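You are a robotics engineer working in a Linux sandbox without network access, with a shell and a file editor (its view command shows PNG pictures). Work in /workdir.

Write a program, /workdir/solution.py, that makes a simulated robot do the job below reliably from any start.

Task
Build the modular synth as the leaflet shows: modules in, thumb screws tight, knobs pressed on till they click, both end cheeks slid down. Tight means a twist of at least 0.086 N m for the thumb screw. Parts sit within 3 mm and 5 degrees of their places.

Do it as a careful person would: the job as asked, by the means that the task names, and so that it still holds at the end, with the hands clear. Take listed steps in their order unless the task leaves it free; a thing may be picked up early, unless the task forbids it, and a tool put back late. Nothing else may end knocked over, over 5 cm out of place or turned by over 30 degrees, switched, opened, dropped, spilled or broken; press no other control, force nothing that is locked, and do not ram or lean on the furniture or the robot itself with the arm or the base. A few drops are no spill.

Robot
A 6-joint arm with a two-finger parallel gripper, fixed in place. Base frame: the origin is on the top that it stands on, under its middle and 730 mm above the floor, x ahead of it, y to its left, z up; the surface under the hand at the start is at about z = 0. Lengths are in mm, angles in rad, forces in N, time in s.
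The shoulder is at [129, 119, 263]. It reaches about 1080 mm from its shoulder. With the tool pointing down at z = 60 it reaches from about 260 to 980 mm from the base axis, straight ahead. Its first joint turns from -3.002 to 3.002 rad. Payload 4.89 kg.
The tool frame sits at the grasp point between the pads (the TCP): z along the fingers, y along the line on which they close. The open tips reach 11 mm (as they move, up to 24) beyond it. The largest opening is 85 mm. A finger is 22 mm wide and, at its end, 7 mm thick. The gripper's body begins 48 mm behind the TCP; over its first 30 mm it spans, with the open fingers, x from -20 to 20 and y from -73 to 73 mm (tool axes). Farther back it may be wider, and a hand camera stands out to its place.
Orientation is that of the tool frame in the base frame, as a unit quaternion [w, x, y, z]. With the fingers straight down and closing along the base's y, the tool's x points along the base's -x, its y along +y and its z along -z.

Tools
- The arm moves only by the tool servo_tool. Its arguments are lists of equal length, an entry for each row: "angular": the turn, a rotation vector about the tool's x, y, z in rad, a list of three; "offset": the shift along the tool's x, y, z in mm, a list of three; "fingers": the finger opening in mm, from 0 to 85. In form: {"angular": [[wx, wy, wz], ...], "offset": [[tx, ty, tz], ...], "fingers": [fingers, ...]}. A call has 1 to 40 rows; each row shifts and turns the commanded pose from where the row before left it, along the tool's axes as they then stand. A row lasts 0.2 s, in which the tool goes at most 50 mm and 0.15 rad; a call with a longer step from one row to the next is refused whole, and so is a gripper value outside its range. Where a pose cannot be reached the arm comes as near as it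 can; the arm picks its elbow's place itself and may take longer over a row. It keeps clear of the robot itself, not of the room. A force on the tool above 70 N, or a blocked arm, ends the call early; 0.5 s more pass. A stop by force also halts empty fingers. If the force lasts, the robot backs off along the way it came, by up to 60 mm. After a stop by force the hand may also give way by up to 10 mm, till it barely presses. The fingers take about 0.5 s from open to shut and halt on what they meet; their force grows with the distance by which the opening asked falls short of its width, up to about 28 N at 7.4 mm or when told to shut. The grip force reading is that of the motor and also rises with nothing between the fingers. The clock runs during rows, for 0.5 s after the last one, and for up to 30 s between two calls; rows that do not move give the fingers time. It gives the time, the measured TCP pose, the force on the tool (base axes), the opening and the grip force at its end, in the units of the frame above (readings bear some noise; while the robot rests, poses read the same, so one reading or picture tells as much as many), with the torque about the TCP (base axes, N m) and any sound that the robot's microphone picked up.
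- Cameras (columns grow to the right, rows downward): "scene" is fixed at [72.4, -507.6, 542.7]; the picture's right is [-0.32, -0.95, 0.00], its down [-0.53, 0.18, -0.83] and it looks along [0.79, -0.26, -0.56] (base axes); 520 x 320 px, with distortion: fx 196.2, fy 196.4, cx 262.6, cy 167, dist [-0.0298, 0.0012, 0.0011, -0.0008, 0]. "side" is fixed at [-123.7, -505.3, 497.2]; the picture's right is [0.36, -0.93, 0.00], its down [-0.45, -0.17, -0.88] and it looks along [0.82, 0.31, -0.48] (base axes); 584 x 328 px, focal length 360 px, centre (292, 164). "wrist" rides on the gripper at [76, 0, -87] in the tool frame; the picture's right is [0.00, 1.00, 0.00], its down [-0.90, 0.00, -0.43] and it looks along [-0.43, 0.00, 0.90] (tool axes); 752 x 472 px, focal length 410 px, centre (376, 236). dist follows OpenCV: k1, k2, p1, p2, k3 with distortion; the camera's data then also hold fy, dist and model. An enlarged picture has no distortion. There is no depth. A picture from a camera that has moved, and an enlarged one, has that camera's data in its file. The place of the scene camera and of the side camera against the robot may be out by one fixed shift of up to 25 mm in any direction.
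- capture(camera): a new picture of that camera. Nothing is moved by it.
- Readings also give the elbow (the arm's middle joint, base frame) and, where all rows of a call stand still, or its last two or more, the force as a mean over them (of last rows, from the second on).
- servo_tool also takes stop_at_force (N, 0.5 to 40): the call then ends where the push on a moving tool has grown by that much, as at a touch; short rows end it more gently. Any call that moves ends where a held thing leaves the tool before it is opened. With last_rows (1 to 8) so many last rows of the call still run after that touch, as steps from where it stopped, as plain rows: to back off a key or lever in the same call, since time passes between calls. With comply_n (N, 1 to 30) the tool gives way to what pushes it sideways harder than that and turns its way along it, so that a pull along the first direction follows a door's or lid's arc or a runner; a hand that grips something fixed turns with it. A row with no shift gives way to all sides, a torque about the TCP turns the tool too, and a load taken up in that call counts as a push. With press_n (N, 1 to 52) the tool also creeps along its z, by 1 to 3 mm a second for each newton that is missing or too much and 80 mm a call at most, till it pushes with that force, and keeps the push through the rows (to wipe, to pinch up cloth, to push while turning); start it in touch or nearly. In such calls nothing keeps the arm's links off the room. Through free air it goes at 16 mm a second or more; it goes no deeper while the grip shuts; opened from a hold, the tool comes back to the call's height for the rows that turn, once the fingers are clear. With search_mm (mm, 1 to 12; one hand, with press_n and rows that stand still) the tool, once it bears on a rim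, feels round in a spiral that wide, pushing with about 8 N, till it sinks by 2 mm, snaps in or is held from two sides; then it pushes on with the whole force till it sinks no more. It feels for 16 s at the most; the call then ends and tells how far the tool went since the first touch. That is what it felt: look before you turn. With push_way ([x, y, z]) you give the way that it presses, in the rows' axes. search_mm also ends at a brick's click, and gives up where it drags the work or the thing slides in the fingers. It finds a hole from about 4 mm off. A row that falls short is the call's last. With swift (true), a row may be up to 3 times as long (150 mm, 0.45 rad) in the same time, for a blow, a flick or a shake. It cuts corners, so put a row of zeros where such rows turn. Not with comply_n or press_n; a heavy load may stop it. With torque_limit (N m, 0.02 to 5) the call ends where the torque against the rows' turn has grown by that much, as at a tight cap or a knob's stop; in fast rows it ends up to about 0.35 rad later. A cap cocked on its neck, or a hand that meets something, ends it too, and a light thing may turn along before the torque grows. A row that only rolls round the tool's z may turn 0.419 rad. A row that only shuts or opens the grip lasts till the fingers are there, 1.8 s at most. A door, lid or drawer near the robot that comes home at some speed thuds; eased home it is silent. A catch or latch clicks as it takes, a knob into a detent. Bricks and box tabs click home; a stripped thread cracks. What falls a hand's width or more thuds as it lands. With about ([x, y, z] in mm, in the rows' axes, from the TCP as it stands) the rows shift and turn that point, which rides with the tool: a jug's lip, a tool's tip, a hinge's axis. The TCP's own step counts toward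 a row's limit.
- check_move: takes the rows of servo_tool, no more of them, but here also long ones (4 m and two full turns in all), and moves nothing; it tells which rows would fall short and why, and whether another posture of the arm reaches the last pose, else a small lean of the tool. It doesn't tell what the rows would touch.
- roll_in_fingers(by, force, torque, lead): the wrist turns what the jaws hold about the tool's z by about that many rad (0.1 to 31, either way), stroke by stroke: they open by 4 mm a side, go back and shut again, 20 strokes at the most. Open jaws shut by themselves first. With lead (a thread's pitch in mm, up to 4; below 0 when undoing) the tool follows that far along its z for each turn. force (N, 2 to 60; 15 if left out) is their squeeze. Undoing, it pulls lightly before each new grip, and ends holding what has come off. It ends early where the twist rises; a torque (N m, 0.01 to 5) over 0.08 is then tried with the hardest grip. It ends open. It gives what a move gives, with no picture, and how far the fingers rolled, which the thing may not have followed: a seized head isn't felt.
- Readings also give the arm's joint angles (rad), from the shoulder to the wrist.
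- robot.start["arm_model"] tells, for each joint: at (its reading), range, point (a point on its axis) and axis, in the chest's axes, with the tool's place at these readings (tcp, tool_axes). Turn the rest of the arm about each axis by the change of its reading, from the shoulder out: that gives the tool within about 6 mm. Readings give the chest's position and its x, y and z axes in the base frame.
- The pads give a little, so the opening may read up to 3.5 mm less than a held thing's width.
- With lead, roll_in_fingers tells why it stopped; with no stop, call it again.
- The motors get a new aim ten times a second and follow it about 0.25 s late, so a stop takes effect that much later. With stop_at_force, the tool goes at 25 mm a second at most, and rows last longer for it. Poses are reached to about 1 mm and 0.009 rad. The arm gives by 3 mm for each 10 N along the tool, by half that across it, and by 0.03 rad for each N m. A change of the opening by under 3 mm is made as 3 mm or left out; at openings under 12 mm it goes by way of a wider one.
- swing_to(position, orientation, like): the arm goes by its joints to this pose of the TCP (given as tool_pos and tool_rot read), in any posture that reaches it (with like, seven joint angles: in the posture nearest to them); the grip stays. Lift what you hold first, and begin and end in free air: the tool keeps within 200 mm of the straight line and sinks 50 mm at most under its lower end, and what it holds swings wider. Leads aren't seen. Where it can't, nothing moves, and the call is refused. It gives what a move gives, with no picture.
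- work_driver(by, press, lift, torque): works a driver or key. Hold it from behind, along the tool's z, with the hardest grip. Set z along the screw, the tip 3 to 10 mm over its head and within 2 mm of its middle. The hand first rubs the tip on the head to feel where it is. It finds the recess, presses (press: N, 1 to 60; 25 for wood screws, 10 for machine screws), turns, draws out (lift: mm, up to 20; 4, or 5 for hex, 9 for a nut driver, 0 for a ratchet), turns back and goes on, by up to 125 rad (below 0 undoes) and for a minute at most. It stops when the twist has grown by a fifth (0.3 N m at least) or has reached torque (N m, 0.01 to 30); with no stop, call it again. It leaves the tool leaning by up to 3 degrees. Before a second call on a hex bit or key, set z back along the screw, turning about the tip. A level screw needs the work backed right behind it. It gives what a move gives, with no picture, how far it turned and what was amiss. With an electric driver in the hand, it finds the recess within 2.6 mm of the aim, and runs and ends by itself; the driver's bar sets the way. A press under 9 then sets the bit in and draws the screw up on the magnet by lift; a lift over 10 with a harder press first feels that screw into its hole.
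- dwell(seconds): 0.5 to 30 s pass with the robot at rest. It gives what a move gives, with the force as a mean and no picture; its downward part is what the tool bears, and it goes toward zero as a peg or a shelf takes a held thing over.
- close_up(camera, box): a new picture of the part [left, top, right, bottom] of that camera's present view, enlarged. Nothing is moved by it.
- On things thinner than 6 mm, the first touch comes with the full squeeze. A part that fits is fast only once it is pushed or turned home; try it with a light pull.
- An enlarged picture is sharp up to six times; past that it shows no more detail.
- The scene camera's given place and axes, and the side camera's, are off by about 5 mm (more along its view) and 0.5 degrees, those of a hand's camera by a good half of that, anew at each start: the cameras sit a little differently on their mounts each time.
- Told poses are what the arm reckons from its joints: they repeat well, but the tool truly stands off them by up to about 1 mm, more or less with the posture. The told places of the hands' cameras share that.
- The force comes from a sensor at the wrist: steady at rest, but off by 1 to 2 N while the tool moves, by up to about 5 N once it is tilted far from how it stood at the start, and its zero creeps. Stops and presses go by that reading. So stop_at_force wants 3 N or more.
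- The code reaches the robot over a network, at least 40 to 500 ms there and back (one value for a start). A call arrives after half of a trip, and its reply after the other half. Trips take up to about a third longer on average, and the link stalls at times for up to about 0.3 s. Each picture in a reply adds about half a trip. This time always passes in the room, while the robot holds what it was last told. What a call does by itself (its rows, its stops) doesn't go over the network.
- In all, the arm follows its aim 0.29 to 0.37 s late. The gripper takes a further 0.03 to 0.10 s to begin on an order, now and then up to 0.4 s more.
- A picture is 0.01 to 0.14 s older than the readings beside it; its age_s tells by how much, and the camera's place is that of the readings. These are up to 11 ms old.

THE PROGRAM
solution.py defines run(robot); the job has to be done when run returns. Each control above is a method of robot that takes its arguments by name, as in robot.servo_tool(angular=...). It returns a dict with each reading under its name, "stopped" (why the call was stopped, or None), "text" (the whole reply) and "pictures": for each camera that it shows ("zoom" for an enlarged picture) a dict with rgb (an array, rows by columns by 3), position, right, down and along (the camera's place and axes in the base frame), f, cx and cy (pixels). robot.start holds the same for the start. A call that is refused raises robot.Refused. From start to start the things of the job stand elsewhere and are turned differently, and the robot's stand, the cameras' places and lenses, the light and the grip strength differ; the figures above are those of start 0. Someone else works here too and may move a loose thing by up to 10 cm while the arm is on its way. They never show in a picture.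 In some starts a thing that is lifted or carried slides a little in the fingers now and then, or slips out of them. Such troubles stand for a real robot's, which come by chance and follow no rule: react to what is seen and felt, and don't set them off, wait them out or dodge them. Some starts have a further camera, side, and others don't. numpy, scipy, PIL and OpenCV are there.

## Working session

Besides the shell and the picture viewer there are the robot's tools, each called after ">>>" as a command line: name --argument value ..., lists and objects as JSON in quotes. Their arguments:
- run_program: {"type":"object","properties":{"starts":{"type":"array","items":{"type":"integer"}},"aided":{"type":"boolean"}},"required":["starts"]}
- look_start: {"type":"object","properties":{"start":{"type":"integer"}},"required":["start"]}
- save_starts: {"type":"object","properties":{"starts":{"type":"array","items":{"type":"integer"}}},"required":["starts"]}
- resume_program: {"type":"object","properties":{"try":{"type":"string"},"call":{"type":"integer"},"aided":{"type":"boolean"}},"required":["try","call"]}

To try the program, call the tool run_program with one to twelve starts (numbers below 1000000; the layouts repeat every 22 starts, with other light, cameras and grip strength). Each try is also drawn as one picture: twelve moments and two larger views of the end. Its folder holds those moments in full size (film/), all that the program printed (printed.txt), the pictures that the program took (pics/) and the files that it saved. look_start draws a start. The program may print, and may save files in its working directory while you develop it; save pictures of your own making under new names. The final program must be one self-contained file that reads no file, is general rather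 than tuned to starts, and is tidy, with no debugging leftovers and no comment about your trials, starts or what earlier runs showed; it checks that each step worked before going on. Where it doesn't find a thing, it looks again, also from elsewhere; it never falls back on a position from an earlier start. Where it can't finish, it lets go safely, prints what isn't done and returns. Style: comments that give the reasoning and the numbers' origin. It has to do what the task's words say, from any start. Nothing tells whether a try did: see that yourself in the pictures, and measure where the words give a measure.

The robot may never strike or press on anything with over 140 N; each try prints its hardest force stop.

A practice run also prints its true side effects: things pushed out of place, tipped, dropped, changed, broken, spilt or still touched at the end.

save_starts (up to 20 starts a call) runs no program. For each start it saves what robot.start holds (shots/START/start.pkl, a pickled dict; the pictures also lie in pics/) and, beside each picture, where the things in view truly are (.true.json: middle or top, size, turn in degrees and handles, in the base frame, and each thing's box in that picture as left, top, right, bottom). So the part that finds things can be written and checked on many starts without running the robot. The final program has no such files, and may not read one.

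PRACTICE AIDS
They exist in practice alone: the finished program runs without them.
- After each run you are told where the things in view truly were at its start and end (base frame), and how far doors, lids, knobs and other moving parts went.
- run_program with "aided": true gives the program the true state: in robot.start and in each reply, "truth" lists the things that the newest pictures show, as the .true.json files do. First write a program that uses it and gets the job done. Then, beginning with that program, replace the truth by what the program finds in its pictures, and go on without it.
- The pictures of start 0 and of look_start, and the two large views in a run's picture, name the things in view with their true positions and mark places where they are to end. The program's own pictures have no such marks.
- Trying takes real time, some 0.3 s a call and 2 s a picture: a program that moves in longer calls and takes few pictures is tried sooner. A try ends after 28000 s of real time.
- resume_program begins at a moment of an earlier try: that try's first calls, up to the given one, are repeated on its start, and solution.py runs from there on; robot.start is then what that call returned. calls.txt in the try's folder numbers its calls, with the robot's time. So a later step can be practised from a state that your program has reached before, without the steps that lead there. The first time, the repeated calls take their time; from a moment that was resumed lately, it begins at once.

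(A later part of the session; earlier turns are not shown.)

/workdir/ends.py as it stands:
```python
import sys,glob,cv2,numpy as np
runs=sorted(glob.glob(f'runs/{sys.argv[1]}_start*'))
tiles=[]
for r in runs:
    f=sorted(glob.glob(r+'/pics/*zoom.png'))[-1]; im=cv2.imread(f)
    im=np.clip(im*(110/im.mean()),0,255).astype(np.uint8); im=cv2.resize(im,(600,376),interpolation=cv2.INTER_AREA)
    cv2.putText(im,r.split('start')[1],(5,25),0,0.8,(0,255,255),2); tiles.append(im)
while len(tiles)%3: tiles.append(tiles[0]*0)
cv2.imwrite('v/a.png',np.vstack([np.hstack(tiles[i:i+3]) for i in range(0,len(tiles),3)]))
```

View /workdir/v/a.png

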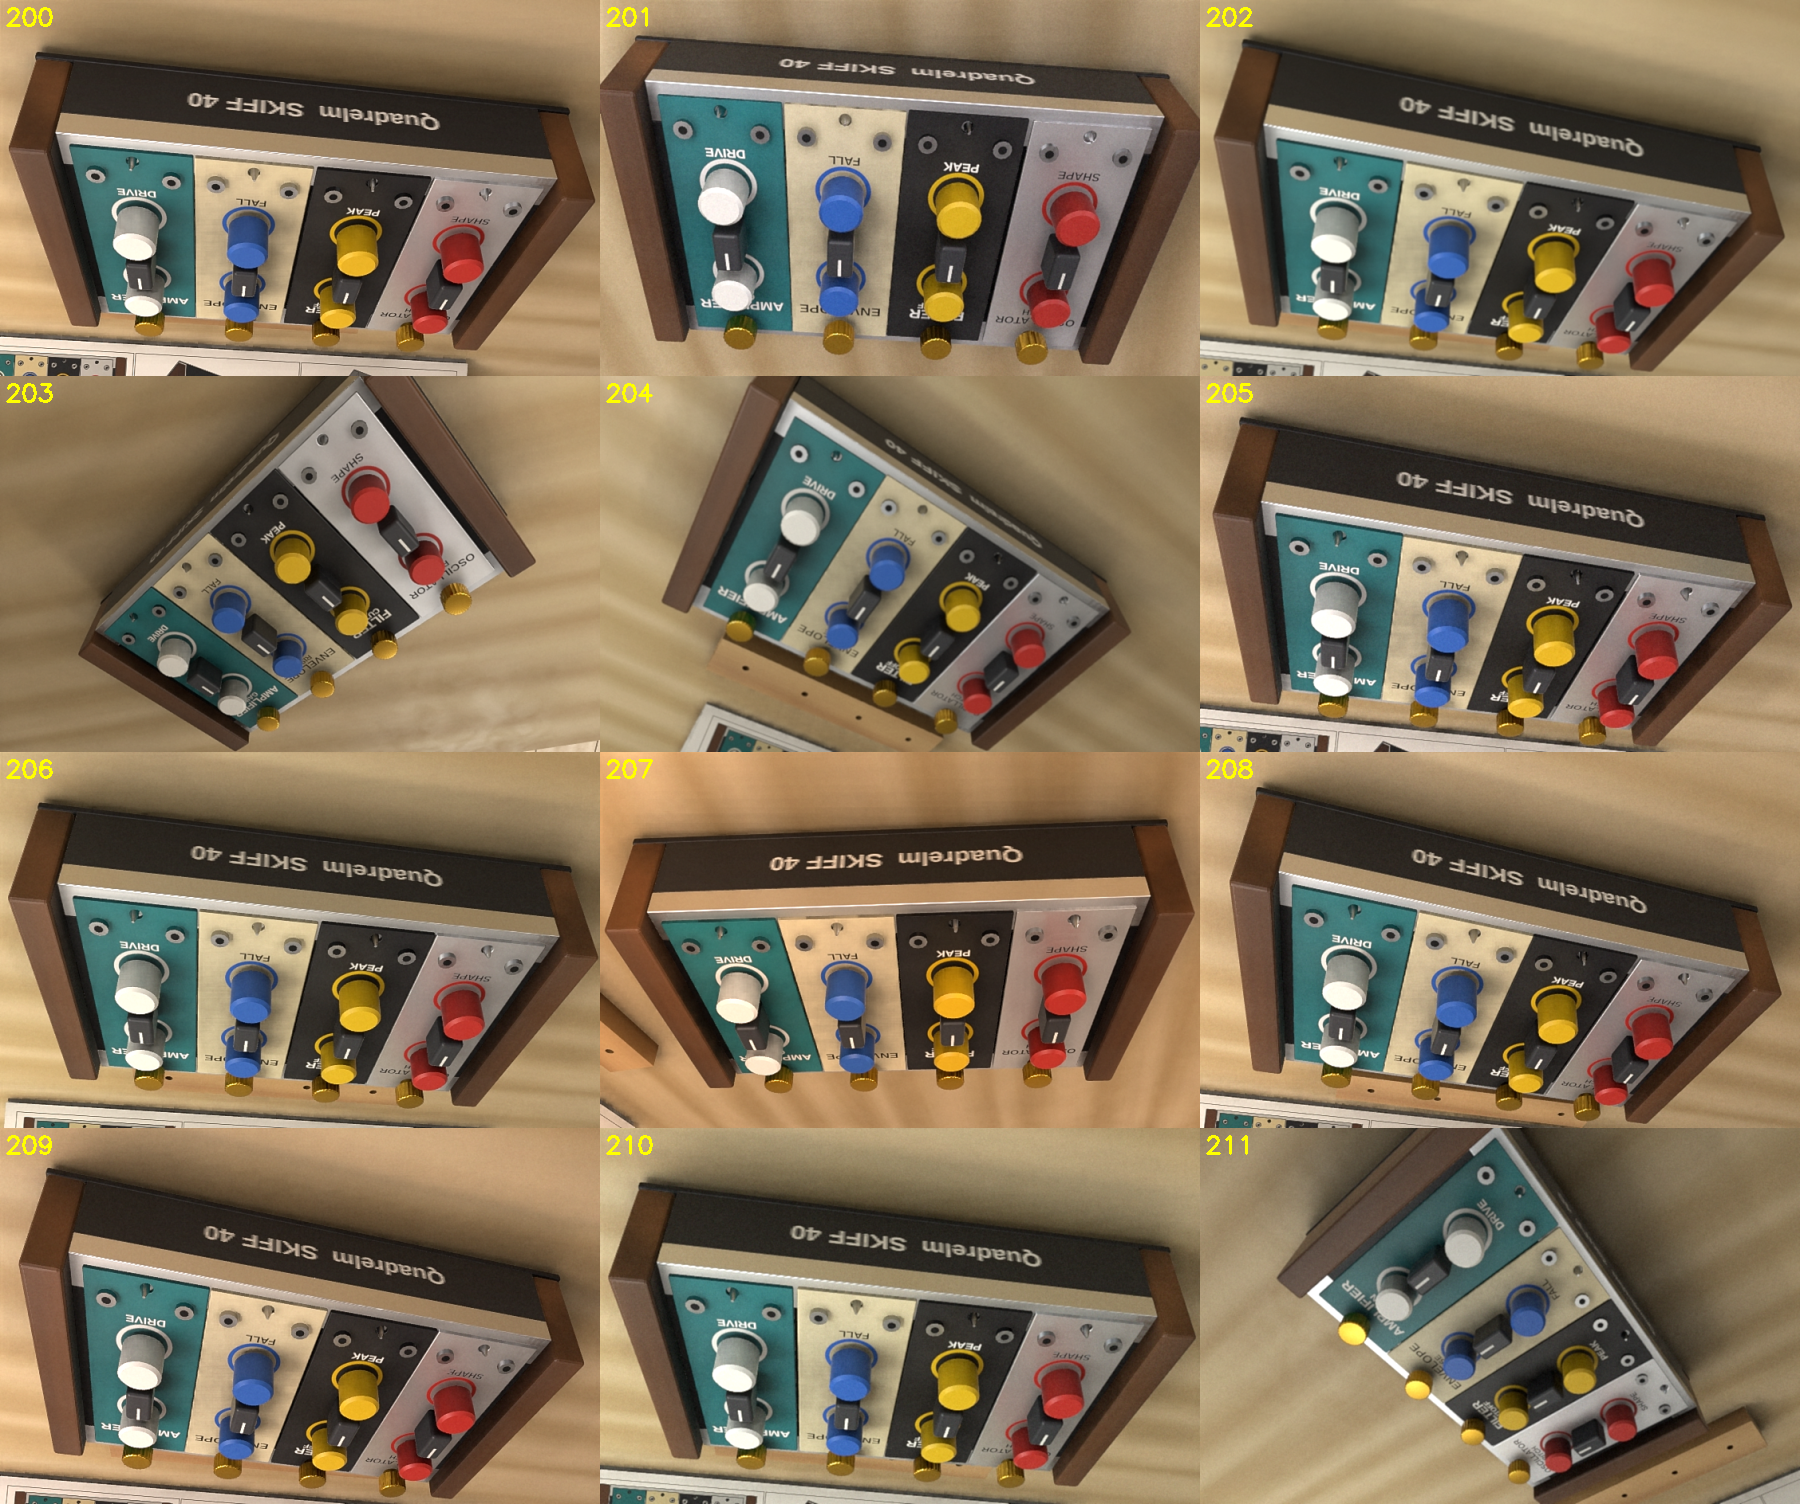

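>>> run_program --starts '[212,213,214,215,216,217,218,219,220,221,239,223]'

```text
start 212: the program ran to its end; ended at 2031 s after 636 calls; force stops 0; side effects: none; picture: runs/034_start212/film.png
truly, at the start (base frame, mm): synth skiff middle [483.0, -209.0, 30.0], turned 93.0 degrees; oscillator module middle [356.0, -246.0, 24.0], turned -2.0 degrees; filter module middle [901.0, -282.0, 24.0], turned 84.0 degrees; envelope module middle [260.0, -285.0, 24.0], turned 177.0 degrees; amplifier module middle [684.0, -149.0, 24.0], turned -40.0 degrees; wooden end cheek middle [749.0, -431.0, 28.0], turned -107.0 degrees; wooden end cheek middle [323.0, -435.0, 28.0], turned -87.0 degrees; thumb screw middle [734.0, -297.0, 8.0], turned 14.0 degrees; thumb screw middle [855.0, -413.0, 8.0], turned 1.0 degrees; thumb screw middle [426.0, -384.0, 8.0], turned 16.0 degrees; thumb screw middle [382.0, -393.0, 8.0], turned 87.0 degrees; red knob middle [929.0, -522.0, 9.0], turned -169.0 degrees; red knob middle [243.0, -387.0, 9.0], turned -168.0 degrees; yellow knob middle [784.0, -367.0, 9.0], turned 36.0 degrees; yellow knob middle [419.0, -461.0, 9.0], turned 10.0 degrees; blue knob middle [917.0, -188.0, 9.0], turned 27.0 degrees
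truly, at the end (base frame, mm): synth skiff middle [478.0, -207.0, 30.0], turned 92.0 degrees; oscillator module middle [481.0, -285.0, 50.0], turned 91.0 degrees; filter module middle [479.0, -233.0, 50.0], turned 92.0 degrees; envelope module middle [478.0, -182.0, 50.0], turned 91.0 degrees; amplifier module middle [477.0, -131.0, 50.0], turned 92.0 degrees; wooden end cheek middle [481.0, -323.0, 35.0], turned -88.0 degrees; wooden end cheek middle [475.0, -92.0, 35.0], turned 92.0 degrees; thumb screw middle [419.0, -183.0, 56.0], turned 93.0 degrees; thumb screw middle [421.0, -286.0, 56.0], turned -166.0 degrees; thumb screw middle [417.0, -132.0, 56.0], turned -92.0 degrees; thumb screw middle [420.0, -235.0, 56.0], turned 84.0 degrees; red knob middle [456.0, -286.0, 66.0], turned 62.0 degrees; red knob middle [506.0, -284.0, 66.0], turned -39.0 degrees; yellow knob middle [454.0, -234.0, 66.0], turned 99.0 degrees; yellow knob middle [504.0, -233.0, 66.0], turned 71.0 degrees; blue knob middle [453.0, -183.0, 66.0], turned 43.0 degrees
thumb screw of the amplifier: no screw was found that the hand can get at
thumb screw of the amplifier: the screw left the fingers
front red knob: the red knob left the fingers
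The synth is built.

start 213: the program ran to its end; ended at 1682 s after 518 calls; force stops 0; side effects: none; picture: runs/034_start213/film.png
truly, at the start (base frame, mm): synth skiff middle [636.0, -126.0, 30.0], turned 176.0 degrees; oscillator module middle [359.0, -149.0, 24.0], turned -11.0 degrees; filter module middle [855.0, -281.0, 24.0], turned 170.0 degrees; envelope module middle [361.0, -303.0, 24.0], turned 114.0 degrees; amplifier module middle [846.0, -68.0, 24.0], turned -168.0 degrees; wooden end cheek middle [835.0, -388.0, 28.0], turned -90.0 degrees; wooden end cheek middle [368.0, -399.0, 28.0], turned -95.0 degrees; thumb screw middle [864.0, -451.0, 8.0], turned -16.0 degrees; thumb screw middle [628.0, -321.0, 8.0], turned -19.0 degrees; thumb screw middle [561.0, -252.0, 8.0], turned -82.0 degrees; thumb screw middle [338.0, -527.0, 8.0], turned -85.0 degrees; red knob middle [944.0, -371.0, 9.0], turned -118.0 degrees; red knob middle [257.0, -442.0, 9.0], turned -161.0 degrees; yellow knob middle [964.0, -314.0, 9.0], turned 4.0 degrees; yellow knob middle [467.0, -396.0, 9.0], turned -38.0 degrees; blue knob middle [922.0, -493.0, 9.0], turned -87.0 degrees
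truly, at the end (base frame, mm): synth skiff middle [635.0, -127.0, 30.0], turned 176.0 degrees; oscillator module middle [712.0, -132.0, 50.0], turned 176.0 degrees; filter module middle [661.0, -129.0, 50.0], turned 176.0 degrees; envelope module middle [610.0, -124.0, 50.0], turned 176.0 degrees; amplifier module middle [558.0, -121.0, 50.0], turned 176.0 degrees; wooden end cheek middle [750.0, -135.0, 35.0], turned -4.0 degrees; wooden end cheek middle [520.0, -118.0, 35.0], turned 176.0 degrees; thumb screw middle [553.0, -180.0, 56.0], turned -65.0 degrees; thumb screw middle [656.0, -187.0, 56.0], turned -86.0 degrees; thumb screw middle [707.0, -191.0, 56.0], turned -115.0 degrees; thumb screw middle [605.0, -183.0, 56.0], turned -91.0 degrees; red knob middle [714.0, -107.0, 66.0], turned 163.0 degrees; red knob middle [710.0, -157.0, 66.0], turned 106.0 degrees; yellow knob middle [659.0, -153.0, 66.0], turned -65.0 degrees; yellow knob middle [662.0, -104.0, 66.0], turned -119.0 degrees; blue knob middle [608.0, -149.0, 66.0], turned -136.0 degrees
The synth is built.

start 214: the program ran to its end; ended at 1862 s after 560 calls; force stops 0; side effects: none; picture: runs/034_start214/film.png
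truly, at the start (base frame, mm): synth skiff middle [626.0, -200.0, 30.0], turned -101.0 degrees; oscillator module middle [412.0, -261.0, 24.0], turned -162.0 degrees; filter module middle [953.0, -298.0, 24.0], turned -103.0 degrees; envelope module middle [305.0, -188.0, 24.0], turned -169.0 degrees; amplifier module middle [783.0, -132.0, 24.0], turned 157.0 degrees; wooden end cheek middle [844.0, -432.0, 28.0], turned -86.0 degrees; wooden end cheek middle [392.0, -360.0, 28.0], turned -91.0 degrees; thumb screw middle [804.0, -352.0, 8.0], turned 147.0 degrees; thumb screw middle [953.0, -368.0, 8.0], turned -68.0 degrees; thumb screw middle [349.0, -407.0, 8.0], turned 50.0 degrees; thumb screw middle [411.0, -445.0, 8.0], turned -135.0 degrees; red knob middle [621.0, -368.0, 9.0], turned 95.0 degrees; red knob middle [296.0, -398.0, 9.0], turned -155.0 degrees; yellow knob middle [979.0, -512.0, 9.0], turned 138.0 degrees; yellow knob middle [341.0, -458.0, 9.0], turned -19.0 degrees; blue knob middle [735.0, -438.0, 9.0], turned -94.0 degrees
truly, at the end (base frame, mm): synth skiff middle [627.0, -199.0, 30.0], turned -101.0 degrees; oscillator module middle [640.0, -123.0, 50.0], turned -101.0 degrees; filter module middle [631.0, -174.0, 50.0], turned -101.0 degrees; envelope module middle [622.0, -224.0, 50.0], turned -101.0 degrees; amplifier module middle [612.0, -274.0, 50.0], turned -101.0 degrees; wooden end cheek middle [648.0, -85.0, 35.0], turned 79.0 degrees; wooden end cheek middle [606.0, -312.0, 35.0], turned -101.0 degrees; thumb screw middle [699.0, -134.0, 56.0], turned 137.0 degrees; thumb screw middle [670.0, -285.0, 56.0], turned -59.0 degrees; thumb screw middle [680.0, -235.0, 56.0], turned -53.0 degrees; thumb screw middle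 [689.0, -184.0, 56.0], turned -42.0 degrees; red knob middle [616.0, -119.0, 66.0], turned 144.0 degrees; red knob middle [665.0, -128.0, 66.0], turned -90.0 degrees; yellow knob middle [606.0, -169.0, 66.0], turned -30.0 degrees; yellow knob middle [656.0, -178.0, 66.0], turned 45.0 degrees; blue knob middle [646.0, -228.0, 66.0], turned -61.0 degrees
filter module: the fingers closed to 0 mm on the filter, not 12
front yellow knob: no yellow knob was found that the hand can get at
The synth is built.

start 215: the program ran to its end; ended at 1687 s after 522 calls; force stops 0; side effects: none; picture: runs/034_start215/film.png
truly, at the start (base frame, mm): synth skiff middle [555.0, -200.0, 30.0], turned 93.0 degrees; oscillator module middle [410.0, -193.0, 24.0], turned -152.0 degrees; filter module middle [928.0, -371.0, 24.0], turned 164.0 degrees; envelope module middle [261.0, -207.0, 24.0], turned -1.0 degrees; amplifier module middle [755.0, -147.0, 24.0], turned 176.0 degrees; wooden end cheek middle [765.0, -332.0, 28.0], turned -123.0 degrees; wooden end cheek middle [318.0, -414.0, 28.0], turned -83.0 degrees; thumb screw middle [673.0, -322.0, 8.0], turned -61.0 degrees; thumb screw middle [512.0, -364.0, 8.0], turned 125.0 degrees; thumb screw middle [327.0, -301.0, 8.0], turned 49.0 degrees; red knob middle [828.0, -99.0, 9.0], turned -58.0 degrees; red knob middle [267.0, -351.0, 9.0], turned -31.0 degrees; yellow knob middle [736.0, -412.0, 9.0], turned -87.0 degrees; yellow knob middle [331.0, -346.0, 9.0], turned -5.0 degrees; blue knob middle [854.0, -303.0, 9.0], turned -176.0 degrees; blue knob middle [211.0, -522.0, 9.0], turned -73.0 degrees
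truly, at the end (base frame, mm): synth skiff middle [550.0, -198.0, 30.0], turned 91.0 degrees; oscillator module middle [552.0, -275.0, 50.0], turned 91.0 degrees; filter module middle [551.0, -223.0, 50.0], turned 91.0 degrees; envelope module middle [550.0, -172.0, 50.0], turned 91.0 degrees; amplifier module middle [549.0, -121.0, 50.0], turned 91.0 degrees; wooden end cheek middle [548.0, -83.0, 35.0], turned 91.0 degrees; wooden end cheek middle [553.0, -313.0, 35.0], turned -89.0 degrees; thumb screw middle [490.0, -122.0, 56.0], turned 153.0 degrees; thumb screw middle [491.0, -173.0, 56.0], turned 69.0 degrees; thumb screw middle [492.0, -225.0, 56.0], turned -173.0 degrees; thumb screw middle [493.0, -276.0, 56.0], turned 157.0 degrees; red knob middle [577.0, -275.0, 66.0], turned -41.0 degrees; red knob middle [527.0, -276.0, 66.0], turned 14.0 degrees; yellow knob middle [526.0, -224.0, 66.0], turned -40.0 degrees; yellow knob middle [576.0, -223.0, 66.0], turned 70.0 degrees; blue knob middle [525.0, -173.0, 66.0], turned -173.0 degrees
The synth is built.

start 216: the program ran to its end; ended at 1842 s after 556 calls; force stops 0; side effects: none; picture: runs/034_start216/film.png
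truly, at the start (base frame, mm): synth skiff middle [610.0, -233.0, 30.0], turned 180.0 degrees; oscillator module middle [518.0, -63.0, 24.0], turned -22.0 degrees; filter module middle [771.0, -12.0, 24.0], turned -144.0 degrees; envelope module middle [407.0, -150.0, 24.0], turned -4.0 degrees; amplifier module middle [869.0, -292.0, 24.0], turned -168.0 degrees; wooden end cheek middle [819.0, -401.0, 28.0], turned -95.0 degrees; wooden end cheek middle [382.0, -324.0, 28.0], turned 5.0 degrees; thumb screw middle [768.0, -133.0, 8.0], turned -107.0 degrees; thumb screw middle [663.0, -127.0, 8.0], turned 177.0 degrees; thumb screw middle [444.0, -322.0, 8.0], turned 16.0 degrees; red knob middle [775.0, -198.0, 9.0], turned -166.0 degrees; red knob middle [356.0, -429.0, 9.0], turned 8.0 degrees; yellow knob middle [668.0, -419.0, 9.0], turned 148.0 degrees; yellow knob middle [309.0, -367.0, 9.0], turned 76.0 degrees; blue knob middle [776.0, -262.0, 9.0], turned -14.0 degrees; blue knob middle [301.0, -215.0, 9.0], turned -75.0 degrees
truly, at the end (base frame, mm): synth skiff middle [610.0, -232.0, 30.0], turned 179.0 degrees; oscillator module middle [688.0, -233.0, 50.0], turned 179.0 degrees; filter module middle [636.0, -233.0, 50.0], turned 179.0 degrees; envelope module middle [585.0, -232.0, 50.0], turned 179.0 degrees; amplifier module middle [533.0, -231.0, 50.0], turned 179.0 degrees; wooden end cheek middle [725.0, -233.0, 35.0], turned -1.0 degrees; wooden end cheek middle [494.0, -231.0, 35.0], turned 179.0 degrees; thumb screw middle [686.0, -292.0, 56.0], turned -92.0 degrees; thumb screw middle [532.0, -291.0, 56.0], turned -82.0 degrees; thumb screw middle [635.0, -292.0, 56.0], turned 170.0 degrees; thumb screw middle [584.0, -291.0,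 56.0], turned -105.0 degrees; red knob middle [688.0, -208.0, 66.0], turned 134.0 degrees; red knob middle [687.0, -258.0, 66.0], turned -10.0 degrees; yellow knob middle [636.0, -208.0, 66.0], turned 117.0 degrees; yellow knob middle [636.0, -258.0, 66.0], turned 61.0 degrees; blue knob middle [584.0, -257.0, 66.0], turned -76.0 degrees
The synth is built.

start 217: the program ran to its end; ended at 1967 s after 624 calls; force stops 0; side effects: none; picture: runs/034_start217/film.png
truly, at the start (base frame, mm): synth skiff middle [568.0, -306.0, 30.0], turned -178.0 degrees; oscillator module middle [389.0, -243.0, 24.0], turned 179.0 degrees; filter module middle [895.0, -229.0, 24.0], turned 49.0 degrees; envelope module middle [256.0, -184.0, 24.0], turned -167.0 degrees; amplifier module middle [773.0, -155.0, 24.0], turned -16.0 degrees; wooden end cheek middle [841.0, -502.0, 28.0], turned 3.0 degrees; wooden end cheek middle [289.0, -389.0, 28.0], turned -87.0 degrees; thumb screw middle [723.0, -263.0, 8.0], turned 75.0 degrees; thumb screw middle [779.0, -351.0, 8.0], turned 60.0 degrees; thumb screw middle [403.0, -434.0, 8.0], turned -63.0 degrees; thumb screw middle [372.0, -58.0, 8.0], turned 59.0 degrees; red knob middle [773.0, -429.0, 9.0], turned 89.0 degrees; red knob middle [285.0, -439.0, 9.0], turned -56.0 degrees; yellow knob middle [393.0, -357.0, 9.0], turned -142.0 degrees; blue knob middle [626.0, -138.0, 9.0], turned 53.0 degrees; blue knob middle [549.0, -135.0, 9.0], turned -36.0 degrees
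truly, at the end (base frame, mm): synth skiff middle [567.0, -307.0, 30.0], turned -178.0 degrees; oscillator module middle [644.0, -305.0, 50.0], turned -179.0 degrees; filter module middle [592.0, -306.0, 50.0], turned -179.0 degrees; envelope module middle [541.0, -307.0, 50.0], turned -179.0 degrees; amplifier module middle [490.0, -309.0, 50.0], turned -179.0 degrees; wooden end cheek middle [841.0, -502.0, 28.0], turned 3.0 degrees; wooden end cheek middle [289.0, -389.0, 28.0], turned -87.0 degrees; thumb screw middle [543.0, -366.0, 56.0], turned 55.0 degrees; thumb screw middle [492.0, -368.0, 56.0], turned 68.0 degrees; thumb screw middle [594.0, -365.0, 56.0], turned 107.0 degrees; thumb screw middle [646.0, -363.0, 56.0], turned -90.0 degrees; red knob middle [645.0, -330.0, 66.0], turned 44.0 degrees; red knob middle [644.0, -280.0, 66.0], turned -83.0 degrees; yellow knob middle [805.0, -659.0, 9.0], turned -173.0 degrees; yellow knob middle [593.0, -331.0, 66.0], turned -124.0 degrees; blue knob middle [626.0, -138.0, 9.0], turned 53.0 degrees
envelope module: the envelope left the fingers
front yellow knob: the yellow knob left the fingers
front yellow knob: no yellow knob was found that the hand can get at
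front yellow knob: no yellow knob was found that the hand can get at
front yellow knob: no yellow knob was found that the hand can get at
front yellow knob: no yellow knob was found that the hand can get at
front yellow knob: no yellow knob was found that the hand can get at
front yellow knob: no yellow knob was found that the hand can get at
front yellow knob: no yellow knob was found that the hand can get at
front yellow knob: no yellow knob was found that the hand can get at
front yellow knob: no yellow knob was found that the hand can get at
front yellow knob: no yellow knob was found that the hand can get at
front yellow knob: no yellow knob was found that the hand can get at
giving up on the front yellow knob
Not done: front yellow knob, rear blue knob, front blue knob, rear white knob, front white knob, left cheek, right cheek

start 218: the program ran to its end; ended at 2396 s after 745 calls; force stops 0; side effects: none; picture: runs/034_start218/film.png
truly, at the start (base frame, mm): synth skiff middle [572.0, -230.0, 30.0], turned -178.0 degrees; oscillator module middle [372.0, -163.0, 24.0], turned -167.0 degrees; filter module middle [890.0, -89.0, 24.0], turned -180.0 degrees; envelope module middle [255.0, -139.0, 24.0], turned -163.0 degrees; amplifier module middle [704.0, -44.0, 24.0], turned 171.0 degrees; wooden end cheek middle [903.0, -304.0, 28.0], turned 92.0 degrees; wooden end cheek middle [335.0, -388.0, 28.0], turned -90.0 degrees; thumb screw middle [782.0, -346.0, 8.0], turned -89.0 degrees; thumb screw middle [846.0, -391.0, 8.0], turned -22.0 degrees; thumb screw middle [362.0, -344.0, 8.0], turned 80.0 degrees; thumb screw middle [612.0, -106.0, 8.0], turned 73.0 degrees; red knob middle [742.0, -390.0, 9.0], turned 0.0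 degrees; red knob middle [376.0, -273.0, 9.0], turned 34.0 degrees; yellow knob middle [710.0, -342.0, 9.0], turned 27.0 degrees; yellow knob middle [406.0, -346.0, 9.0], turned 91.0 degrees; blue knob middle [905.0, -200.0, 9.0], turned 123.0 degrees
truly, at the end (base frame, mm): synth skiff middle [570.0, -230.0, 30.0], turned -179.0 degrees; oscillator module middle [648.0, -230.0, 50.0], turned -180.0 degrees; filter module middle [597.0, -230.0, 50.0], turned -180.0 degrees; envelope module middle [545.0, -230.0, 50.0], turned -180.0 degrees; amplifier module middle [493.0, -230.0, 50.0], turned -180.0 degrees; wooden end cheek middle [455.0, -231.0, 35.0], turned -180.0 degrees; wooden end cheek middle [686.0, -229.0, 35.0], turned 0.0 degrees; thumb screw middle [597.0, -289.0, 56.0], turned -169.0 degrees; thumb screw middle [545.0, -289.0, 56.0], turned -105.0 degrees; thumb screw middle [648.0, -288.0, 56.0], turned -107.0 degrees; thumb screw middle [494.0, -290.0, 56.0], turned 114.0 degrees; red knob middle [648.0, -255.0, 66.0], turned -44.0 degrees; red knob middle [647.0, -205.0, 66.0], turned 7.0 degrees; yellow knob middle [597.0, -255.0, 66.0], turned -16.0 degrees; yellow knob middle [596.0, -205.0, 66.0], turned 75.0 degrees; blue knob middle [545.0, -255.0, 66.0], turned 50.0 degrees
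filter module: the filter left the fingers
thumb screw of the amplifier: the screw left the fingers
thumb screw of the amplifier: no screw was found that the hand can get at
thumb screw of the amplifier: the screw is no longer where it was
thumb screw of the amplifier: the screw is no longer where it was
thumb screw of the amplifier: the screw is no longer where it was
thumb screw of the amplifier: the screw left the fingers
thumb screw of the amplifier: the hand met something on its way to the screw
thumb screw of the amplifier: no screw was found that the hand can get at
thumb screw of the amplifier: no screw was found that the hand can get at
The synth is built.

start 219: the program ran to its end; ended at 1845 s after 485 calls; force stops 0; side effects: none; picture: runs/034_start219/film.png
truly, at the start (base frame, mm): synth skiff middle [684.0, -283.0, 30.0], turned 179.0 degrees; oscillator module middle [492.0, -325.0, 24.0], turned 15.0 degrees; filter module middle [997.0, -114.0, 24.0], turned 113.0 degrees; envelope module middle [375.0, -318.0, 24.0], turned -13.0 degrees; amplifier module middle [883.0, -287.0, 24.0], turned -176.0 degrees; wooden end cheek middle [953.0, -409.0, 28.0], turned -74.0 degrees; wooden end cheek middle [404.0, -434.0, 28.0], turned -103.0 degrees; thumb screw middle [740.0, -467.0, 8.0], turned 5.0 degrees; thumb screw middle [842.0, -428.0, 8.0], turned 54.0 degrees; thumb screw middle [634.0, -413.0, 20.0], turned 2.0 degrees; thumb screw middle [353.0, -195.0, 8.0], turned 177.0 degrees; red knob middle [766.0, -144.0, 9.0], turned 152.0 degrees; red knob middle [297.0, -447.0, 9.0], turned -41.0 degrees; yellow knob middle [1004.0, -262.0, 9.0], turned -83.0 degrees; yellow knob middle [656.0, -175.0, 9.0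], turned 19.0 degrees; blue knob middle [942.0, -315.0, 9.0], turned 68.0 degrees
truly, at the end (base frame, mm): synth skiff middle [683.0, -283.0, 30.0], turned 179.0 degrees; oscillator module middle [760.0, -285.0, 50.0], turned 179.0 degrees; filter module middle [709.0, -283.0, 50.0], turned 179.0 degrees; envelope module middle [658.0, -283.0, 50.0], turned 179.0 degrees; amplifier module middle [607.0, -281.0, 50.0], turned 179.0 degrees; wooden end cheek middle [798.0, -286.0, 35.0], turned -1.0 degrees; wooden end cheek middle [568.0, -280.0, 35.0], turned 179.0 degrees; thumb screw middle [605.0, -341.0, 56.0], turned -79.0 degrees; thumb screw middle [656.0, -342.0, 56.0], turned -118.0 degrees; thumb screw middle [759.0, -344.0, 56.0], turned -6.0 degrees; thumb screw middle [708.0, -343.0, 56.0], turned -140.0 degrees; red knob middle [760.0, -310.0, 66.0], turned 76.0 degrees; red knob middle [761.0, -260.0, 66.0], turned -11.0 degrees; yellow knob middle [709.0, -308.0, 66.0], turned -145.0 degrees; yellow knob middle [710.0, -258.0, 66.0], turned 5.0 degrees; blue knob middle [659.0, -258.0, 66.0], turned 8.0 degrees
The synth is built.

start 220: the program ran to its end; ended at 1808 s after 523 calls; force stops 0; side effects: none; picture: runs/034_start220/film.png
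truly, at the start (base frame, mm): synth skiff middle [651.0, -166.0, 30.0], turned 157.0 degrees; oscillator module middle [449.0, -241.0, 24.0], turned 171.0 degrees; filter module middle [975.0, -212.0, 24.0], turned 107.0 degrees; envelope module middle [345.0, -206.0, 24.0], turned 7.0 degrees; amplifier module middle [843.0, -278.0, 24.0], turned -175.0 degrees; wooden end cheek middle [853.0, -409.0, 28.0], turned -99.0 degrees; wooden end cheek middle [436.0, -386.0, 28.0], turned -91.0 degrees; thumb screw middle [688.0, -321.0, 8.0], turned 61.0 degrees; thumb screw middle [336.0, -329.0, 8.0], turned -150.0 degrees; thumb screw middle [482.0, -422.0, 8.0], turned -5.0 degrees; red knob middle [943.0, -291.0, 9.0], turned -23.0 degrees; red knob middle [484.0, -341.0, 9.0], turned 9.0 degrees; yellow knob middle [819.0, -22.0, 9.0], turned 63.0 degrees; yellow knob middle [428.0, -47.0, 9.0], turned 39.0 degrees; blue knob middle [289.0, -411.0, 9.0], turned -99.0 degrees; white knob middle [977.0, -379.0, 9.0], turned -115.0 degrees
truly, at the end (base frame, mm): synth skiff middle [649.0, -168.0, 30.0], turned 156.0 degrees; oscillator module middle [719.0, -200.0, 50.0], turned 156.0 degrees; filter module middle [672.0, -179.0, 50.0], turned 156.0 degrees; envelope module middle [625.0, -158.0, 50.0], turned 156.0 degrees; amplifier module middle [579.0, -138.0, 50.0], turned 156.0 degrees; wooden end cheek middle [543.0, -122.0, 35.0], turned 156.0 degrees; wooden end cheek middle [754.0, -215.0, 35.0], turned -24.0 degrees; thumb screw middle [648.0, -232.0, 56.0], turned -139.0 degrees; thumb screw middle [601.0, -212.0, 56.0], turned -146.0 degrees; thumb screw middle [695.0, -253.0, 56.0], turned -110.0 degrees; thumb screw middle [554.0, -191.0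, 56.0], turned -166.0 degrees; red knob middle [729.0, -177.0, 66.0], turned 73.0 degrees; red knob middle [709.0, -223.0, 66.0], turned -32.0 degrees; yellow knob middle [682.0, -156.0, 66.0], turned -35.0 degrees; yellow knob middle [662.0, -202.0, 66.0], turned -47.0 degrees; blue knob middle [635.0, -135.0, 66.0], turned -105.0 degrees
The synth is built.

start 221: the program ran to its end; ended at 1727 s after 505 calls; force stops 0; side effects: none; picture: runs/034_start221/film.png
truly, at the start (base frame, mm): synth skiff middle [702.0, -131.0, 30.0], turned 22.0 degrees; oscillator module middle [514.0, -254.0, 24.0], turned -174.0 degrees; filter module middle [1065.0, -177.0, 24.0], turned -21.0 degrees; envelope module middle [425.0, -258.0, 24.0], turned -179.0 degrees; amplifier module middle [900.0, -227.0, 24.0], turned 167.0 degrees; wooden end cheek middle [955.0, -428.0, 28.0], turned -100.0 degrees; wooden end cheek middle [395.0, -546.0, 28.0], turned 134.0 degrees; thumb screw middle [852.0, -448.0, 8.0], turned -30.0 degrees; thumb screw middle [786.0, -340.0, 8.0], turned 111.0 degrees; thumb screw middle [648.0, -364.0, 8.0], turned 13.0 degrees; thumb screw middle [421.0, -417.0, 8.0], turned 19.0 degrees; red knob middle [984.0, -490.0, 9.0], turned 73.0 degrees; red knob middle [509.0, -145.0, 9.0], turned -50.0 degrees; yellow knob middle [741.0, -364.0, 9.0], turned -164.0 degrees; yellow knob middle [587.0, -463.0, 9.0], turned -78.0 degrees; blue knob middle [846.0, -399.0, 9.0], turned -118.0 degrees
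truly, at the end (base frame, mm): synth skiff middle [701.0, -129.0, 30.0], turned 22.0 degrees; oscillator module middle [630.0, -159.0, 50.0], turned 22.0 degrees; filter module middle [677.0, -139.0, 50.0], turned 22.0 degrees; envelope module middle [725.0, -118.0, 50.0], turned 23.0 degrees; amplifier module middle [772.0, -99.0, 50.0], turned 22.0 degrees; wooden end cheek middle [807.0, -84.0, 35.0], turned 23.0 degrees; wooden end cheek middle [594.0, -173.0, 35.0], turned -158.0 degrees; thumb screw middle [749.0, -45.0, 56.0], turned 116.0 degrees; thumb screw middle [607.0, -104.0, 56.0], turned 92.0 degrees; thumb screw middle [702.0, -64.0, 56.0], turned 89.0 degrees; thumb screw middle [654.0, -84.0, 56.0], turned 117.0 degrees; red knob middle [639.0, -182.0, 66.0], turned 56.0 degrees; red knob middle [620.0, -135.0, 66.0], turned -89.0 degrees; yellow knob middle [686.0, -162.0, 66.0], turned 171.0 degrees; yellow knob middle [667.0, -116.0, 66.0], turned -72.0 degrees; blue knob middle [715.0, -95.0, 66.0], turned -155.0 degrees
The synth is built.

start 239: the program ran to its end; ended at 2269 s after 625 calls; force stops 0; side effects: none; picture: runs/034_start239/film.png
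truly, at the start (base frame, mm): synth skiff middle [568.0, -306.0, 30.0], turned -178.0 degrees; oscillator module middle [389.0, -243.0, 24.0], turned 179.0 degrees; filter module middle [895.0, -229.0, 24.0], turned 49.0 degrees; envelope module middle [256.0, -184.0, 24.0], turned -167.0 degrees; amplifier module middle [773.0, -155.0, 24.0], turned -16.0 degrees; wooden end cheek middle [841.0, -502.0, 28.0], turned 3.0 degrees; wooden end cheek middle [289.0, -389.0, 28.0], turned -87.0 degrees; thumb screw middle [723.0, -263.0, 8.0], turned 75.0 degrees; thumb screw middle [779.0, -351.0, 8.0], turned 60.0 degrees; thumb screw middle [403.0, -434.0, 8.0], turned -63.0 degrees; thumb screw middle [372.0, -58.0, 8.0], turned 59.0 degrees; red knob middle [773.0, -429.0, 9.0], turned 89.0 degrees; red knob middle [285.0, -439.0, 9.0], turned -56.0 degrees; yellow knob middle [393.0, -357.0, 9.0], turned -142.0 degrees; blue knob middle [626.0, -138.0, 9.0], turned 53.0 degrees; blue knob middle [549.0, -135.0, 9.0], turned -36.0 degrees
truly, at the end (base frame, mm): synth skiff middle [567.0, -307.0, 30.0], turned -178.0 degrees; oscillator module middle [644.0, -304.0, 50.0], turned -178.0 degrees; filter module middle [594.0, -306.0, 50.0], turned -178.0 degrees; envelope module middle [542.0, -308.0, 50.0], turned -178.0 degrees; amplifier module middle [491.0, -310.0, 50.0], turned -178.0 degrees; wooden end cheek middle [452.0, -310.0, 35.0], turned -178.0 degrees; wooden end cheek middle [683.0, -303.0, 35.0], turned 2.0 degrees; thumb screw middle [647.0, -363.0, 56.0], turned -111.0 degrees; thumb screw middle [595.0, -365.0, 56.0], turned -104.0 degrees; thumb screw middle [544.0, -367.0, 56.0], turned -101.0 degrees; thumb screw middle [492.0, -369.0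, 56.0], turned -179.0 degrees; red knob middle [645.0, -329.0, 66.0], turned 47.0 degrees; red knob middle [643.0, -279.0, 66.0], turned -82.0 degrees; yellow knob middle [593.0, -281.0, 66.0], turned -62.0 degrees; yellow knob middle [595.0, -331.0, 66.0], turned -124.0 degrees; blue knob middle [543.0, -333.0, 66.0], turned -6.0 degrees
oscillator module: the oscillator left the fingers
filter module: the filter module is not home: it stands 1.6 mm high
envelope module: the envelope left the fingers
front yellow knob: no yellow knob was found that the hand can get at
The synth is built.

start 223: the program ran to its end; ended at 1781 s after 540 calls; force stops 0; side effects: none; picture: runs/034_start223/film.png
truly, at the start (base frame, mm): synth skiff middle [612.0, -115.0, 30.0], turned -105.0 degrees; oscillator module middle [466.0, -229.0, 24.0], turned 175.0 degrees; filter module middle [948.0, -327.0, 24.0], turned 178.0 degrees; envelope module middle [375.0, -258.0, 24.0], turned -179.0 degrees; amplifier module middle [792.0, -282.0, 24.0], turned -19.0 degrees; wooden end cheek middle [917.0, -531.0, 28.0], turned 175.0 degrees; wooden end cheek middle [427.0, -421.0, 28.0], turned -106.0 degrees; thumb screw middle [799.0, -385.0, 8.0], turned 126.0 degrees; thumb screw middle [799.0, -156.0, 8.0], turned 3.0 degrees; thumb screw middle [506.0, -345.0, 8.0], turned 43.0 degrees; thumb screw middle [336.0, -363.0, 8.0], turned -172.0 degrees; red knob middle [875.0, -332.0, 9.0], turned -51.0 degrees; red knob middle [523.0, -454.0, 9.0], turned -121.0 degrees; yellow knob middle [1014.0, -362.0, 9.0], turned 59.0 degrees; yellow knob middle [397.0, -351.0, 9.0], turned 17.0 degrees; blue knob middle [911.0, -419.0, 9.0], turned -90.0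 degrees
truly, at the end (base frame, mm): synth skiff middle [611.0, -115.0, 30.0], turned -105.0 degrees; oscillator module middle [631.0, -40.0, 50.0], turned -105.0 degrees; filter module middle [618.0, -90.0, 50.0], turned -104.0 degrees; envelope module middle [605.0, -140.0, 50.0], turned -105.0 degrees; amplifier module middle [591.0, -190.0, 50.0], turned -105.0 degrees; wooden end cheek middle [641.0, -3.0, 35.0], turned 75.0 degrees; wooden end cheek middle [582.0, -227.0, 35.0], turned -105.0 degrees; thumb screw middle [688.0, -55.0, 56.0], turned 110.0 degrees; thumb screw middle [675.0, -105.0, 56.0], turned 97.0 degrees; thumb screw middle [662.0, -155.0, 56.0], turned 83.0 degrees; thumb screw middle [649.0, -205.0, 56.0], turned -56.0 degrees; red knob middle [655.0, -47.0, 66.0], turned -40.0 degrees; red knob middle [607.0, -34.0, 66.0], turned -76.0 degrees; yellow knob middle [642.0, -96.0, 66.0], turned 74.0 degrees; yellow knob middle [594.0, -84.0, 66.0], turned 79.0 degrees; blue knob middle [629.0, -146.0, 66.0], turned -77.0 degrees
amplifier module: the fingers closed to 0 mm on the amplifier, not 12
The synth is built.
```

```bash
cd /workdir && ./py ends.py 034 && cp v/a.png v/ends034.png; ls runs/034_start217/pics | grep png | tail -150 | tr '\n' ' '; tail -220 runs/034_start217/calls.txt | tr '\n' ';'
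```

```text
314_zoom.png 320_zoom.png 322_zoom.png 331_zoom.png 333_zoom.png 335_zoom.png 340_zoom.png 342_zoom.png 345_zoom.png 349_zoom.png 355_zoom.png 357_zoom.png 359_zoom.png 365_zoom.png 367_zoom.png 370_zoom.png 374_zoom.png 380_zoom.png 382_zoom.png 384_zoom.png 389_zoom.png 391_zoom.png 394_zoom.png 398_zoom.png 405_zoom.png 407_zoom.png 409_zoom.png 417_wrist.png 419_wrist.png 421_wrist.png 423_wrist.png 425_wrist.png 427_wrist.png 429_wrist.png 431_wrist.png 433_wrist.png 436_zoom.png 438_zoom.png 441_wrist.png 443_wrist.png 445_wrist.png 447_wrist.png 449_wrist.png 451_wrist.png 453_wrist.png 455_wrist.png 457_wrist.png 459_wrist.png 462_wrist.png 464_wrist.png 466_wrist.png 468_wrist.png 470_wrist.png 472_wrist.png 474_wrist.png 476_wrist.png 478_wrist.png 481_wrist.png 483_zoom.png 485_zoom.png 488_wrist.png 490_wrist.png 492_wrist.png 494_wrist.png 496_wrist.png 498_wrist.png 500_wrist.png 502_wrist.png 504_wrist.png 506_wrist.png 508_zoom.png 510_zoom.png 514_wrist.png 516_wrist.png 518_wrist.png 520_wrist.png 522_wrist.png 524_wrist.png 526_wrist.png 528_wrist.png 530_wrist.png 532_zoom.png 534_zoom.png 536_zoom.png 539_wrist.png 541_wrist.png 543_wrist.png 545_wrist.png 547_wrist.png 549_wrist.png 551_wrist.png 553_wrist.png 555_wrist.png 557_wrist.png 561_wrist.png 563_wrist.png 565_wrist.png 567_wrist.png 569_wrist.png 571_wrist.png 573_wrist.png 575_wrist.png 577_wrist.png 579_wrist.png 581_zoom.png 583_zoom.png 586_wrist.png 588_wrist.png 590_wrist.png 592_wrist.png 594_wrist.png 596_wrist.png 598_wrist.png 600_wrist.png 602_wrist.png 604_wrist.png 607_zoom.png 609_zoom.png 612_wrist.png 614_wrist.png 616_wrist.png 618_wrist.png 620_wrist.png 622_wrist.png 624_wrist.png 626_wrist.png 628_wrist.png 630_zoom.png 633_wrist.png 635_wrist.png 637_wrist.png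 639_wrist.png 641_wrist.png 643_wrist.png 645_wrist.png 647_wrist.png 649_wrist.png 651_wrist.png 655_wrist.png 657_wrist.png 659_wrist.png 661_wrist.png 663_wrist.png 665_wrist.png 667_wrist.png 669_wrist.png 671_wrist.png 673_wrist.png 675_zoom.png 677_zoom.png 405 1485.0 s capture;406 1487.1 s servo_tool;407 1487.2 s capture;408 1490.9 s servo_tool;409 1491.0 s capture;410 1505.3 s servo_tool;411 1508.7 s servo_tool;412 1508.8 s capture;413 1510.9 s servo_tool;414 1511.0 s capture;415 1513.1 s servo_tool;416 1513.2 s capture;417 1515.3 s servo_tool;418 1515.4 s capture;419 1518.5 s servo_tool;420 1518.6 s capture;421 1521.7 s servo_tool;422 1521.8 s capture;423 1523.9 s servo_tool;424 1524.0 s capture;425 1526.0 s servo_tool;426 1526.2 s capture;427 1528.2 s servo_tool;428 1528.3 s capture;429 1532.0 s servo_tool;430 1532.2 s capture;431 1550.1 s servo_tool;432 1550.2 s close_up;433 1552.2 s servo_tool;434 1552.3 s close_up;435 1558.4 s servo_tool;436 1563.3 s servo_tool;437 1563.4 s capture;438 1565.4 s servo_tool;439 1565.6 s capture;440 1567.6 s servo_tool;441 1567.7 s capture;442 1569.8 s servo_tool;443 1569.9 s capture;444 1573.0 s servo_tool;445 1573.1 s capture;446 1576.2 s servo_tool;447 1576.3 s capture;448 1578.4 s servo_tool;449 1578.5 s capture;450 1580.5 s servo_tool;451 1580.7 s capture;452 1582.8 s servo_tool;453 1582.9 s capture;454 1586.6 s servo_tool;455 1586.7 s capture;456 1608.1 s servo_tool;457 1608.2 s close_up;458 1610.2 s servo_tool;459 1610.3 s close_up;460 1617.0 s servo_tool;461 1621.2 s servo_tool;462 1621.3 s capture;463 1623.3 s servo_tool;464 1623.5 s capture;465 1625.5 s servo_tool;466 1625.7 s capture;467 1627.7 s servo_tool;468 1627.8 s capture;469 1630.9 s servo_tool;470 1631.0 s capture;471 1634.1 s servo_tool;472 1634.2 s capture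;473 1636.3 s servo_tool;474 1636.4 s capture;475 1638.5 s servo_tool;476 1638.6 s capture;477 1642.5 s servo_tool;478 1642.6 s capture;479 1662.6 s servo_tool;480 1662.8 s close_up;481 1664.6 s servo_tool;482 1664.7 s close_up;483 1666.7 s servo_tool;484 1666.8 s close_up;485 1673.3 s servo_tool;486 1678.0 s servo_tool;487 1678.1 s capture;488 1680.1 s servo_tool;489 1680.2 s capture;490 1682.3 s servo_tool;491 1682.4 s capture;492 1684.5 s servo_tool;493 1684.6 s capture;494 1687.7 s servo_tool;495 1687.8 s capture;496 1690.9 s servo_tool;497 1691.0 s capture;498 1693.1 s servo_tool;499 1693.2 s capture;500 1695.3 s servo_tool;501 1695.4 s capture;502 1697.5 s servo_tool;503 1697.6 s capture;504 1701.3 s servo_tool;505 1701.4 s capture;506 1713.4 s servo_tool;507 1716.8 s servo_tool;508 1716.9 s capture;509 1719.0 s servo_tool;510 1719.1 s capture;511 1721.2 s servo_tool;512 1721.3 s capture;513 1723.4 s servo_tool;514 1723.5 s capture;515 1726.5 s servo_tool;516 1726.7 s capture;517 1729.7 s servo_tool;518 1729.8 s capture;519 1731.9 s servo_tool;520 1732.0 s capture;521 1734.0 s servo_tool;522 1734.3 s capture;523 1736.4 s servo_tool;524 1736.5 s capture;525 1740.2 s servo_tool;526 1740.3 s capture;527 1756.5 s servo_tool;528 1756.7 s close_up;529 1758.5 s servo_tool;530 1758.7 s close_up;531 1764.9 s servo_tool;532 1769.7 s servo_tool;533 1769.8 s capture;534 1771.9 s servo_tool;535 1772.0 s capture;536 1774.0 s servo_tool;537 1774.2 s capture;538 1776.2 s servo_tool;539 1776.3 s capture;540 1779.4 s servo_tool;541 1779.5 s capture;542 1782.6 s servo_tool;543 1782.7 s capture;544 1784.8 s servo_tool;545 1784.9 s capture;546 1787.0 s servo_tool;547 1787.1 s capture;548 1789.1 s servo_tool;549 1789.2 s capture;550 1793.1 s servo_tool;551 1793.2 s capture;552 1813.8 s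 servo_tool;553 1814.0 s close_up;554 1815.8 s servo_tool;555 1815.9 s close_up;556 1822.0 s servo_tool;557 1826.2 s servo_tool;558 1826.3 s capture;559 1828.4 s servo_tool;560 1828.5 s capture;561 1830.5 s servo_tool;562 1830.7 s capture;563 1832.8 s servo_tool;564 1832.9 s capture;565 1836.0 s servo_tool;566 1836.1 s capture;567 1839.2 s servo_tool;568 1839.3 s capture;569 1841.3 s servo_tool;570 1841.5 s capture;571 1843.5 s servo_tool;572 1843.6 s capture;573 1847.5 s servo_tool;574 1847.6 s capture;575 1866.2 s servo_tool;576 1866.3 s close_up;577 1871.1 s servo_tool;578 1875.7 s servo_tool;579 1875.8 s capture;580 1878.1 s servo_tool;581 1878.2 s capture;582 1880.3 s servo_tool;583 1880.4 s capture;584 1882.4 s servo_tool;585 1882.6 s capture;586 1885.6 s servo_tool;587 1885.8 s capture;588 1888.8 s servo_tool;589 1889.0 s capture;590 1891.0 s servo_tool;591 1891.1 s capture;592 1893.2 s servo_tool;593 1893.3 s capture;594 1895.3 s servo_tool;595 1895.5 s capture;596 1899.2 s servo_tool;597 1899.3 s capture;598 1911.3 s servo_tool;599 1914.7 s servo_tool;600 1914.8 s capture;601 1916.8 s servo_tool;602 1917.0 s capture;603 1919.0 s servo_tool;604 1919.2 s capture;605 1921.3 s servo_tool;606 1921.4 s capture;607 1924.5 s servo_tool;608 1924.6 s capture;609 1927.7 s servo_tool;610 1927.8 s capture;611 1929.8 s servo_tool;612 1930.0 s capture;613 1932.0 s servo_tool;614 1932.1 s capture;615 1934.2 s servo_tool;616 1934.3 s capture;617 1938.0 s servo_tool;618 1938.1 s capture;619 1955.1 s servo_tool;620 1955.3 s close_up;621 1957.0 s servo_tool;622 1957.2 s close_up;623 1963.2 s servo_tool;624 1966.6 s servo_tool;
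```

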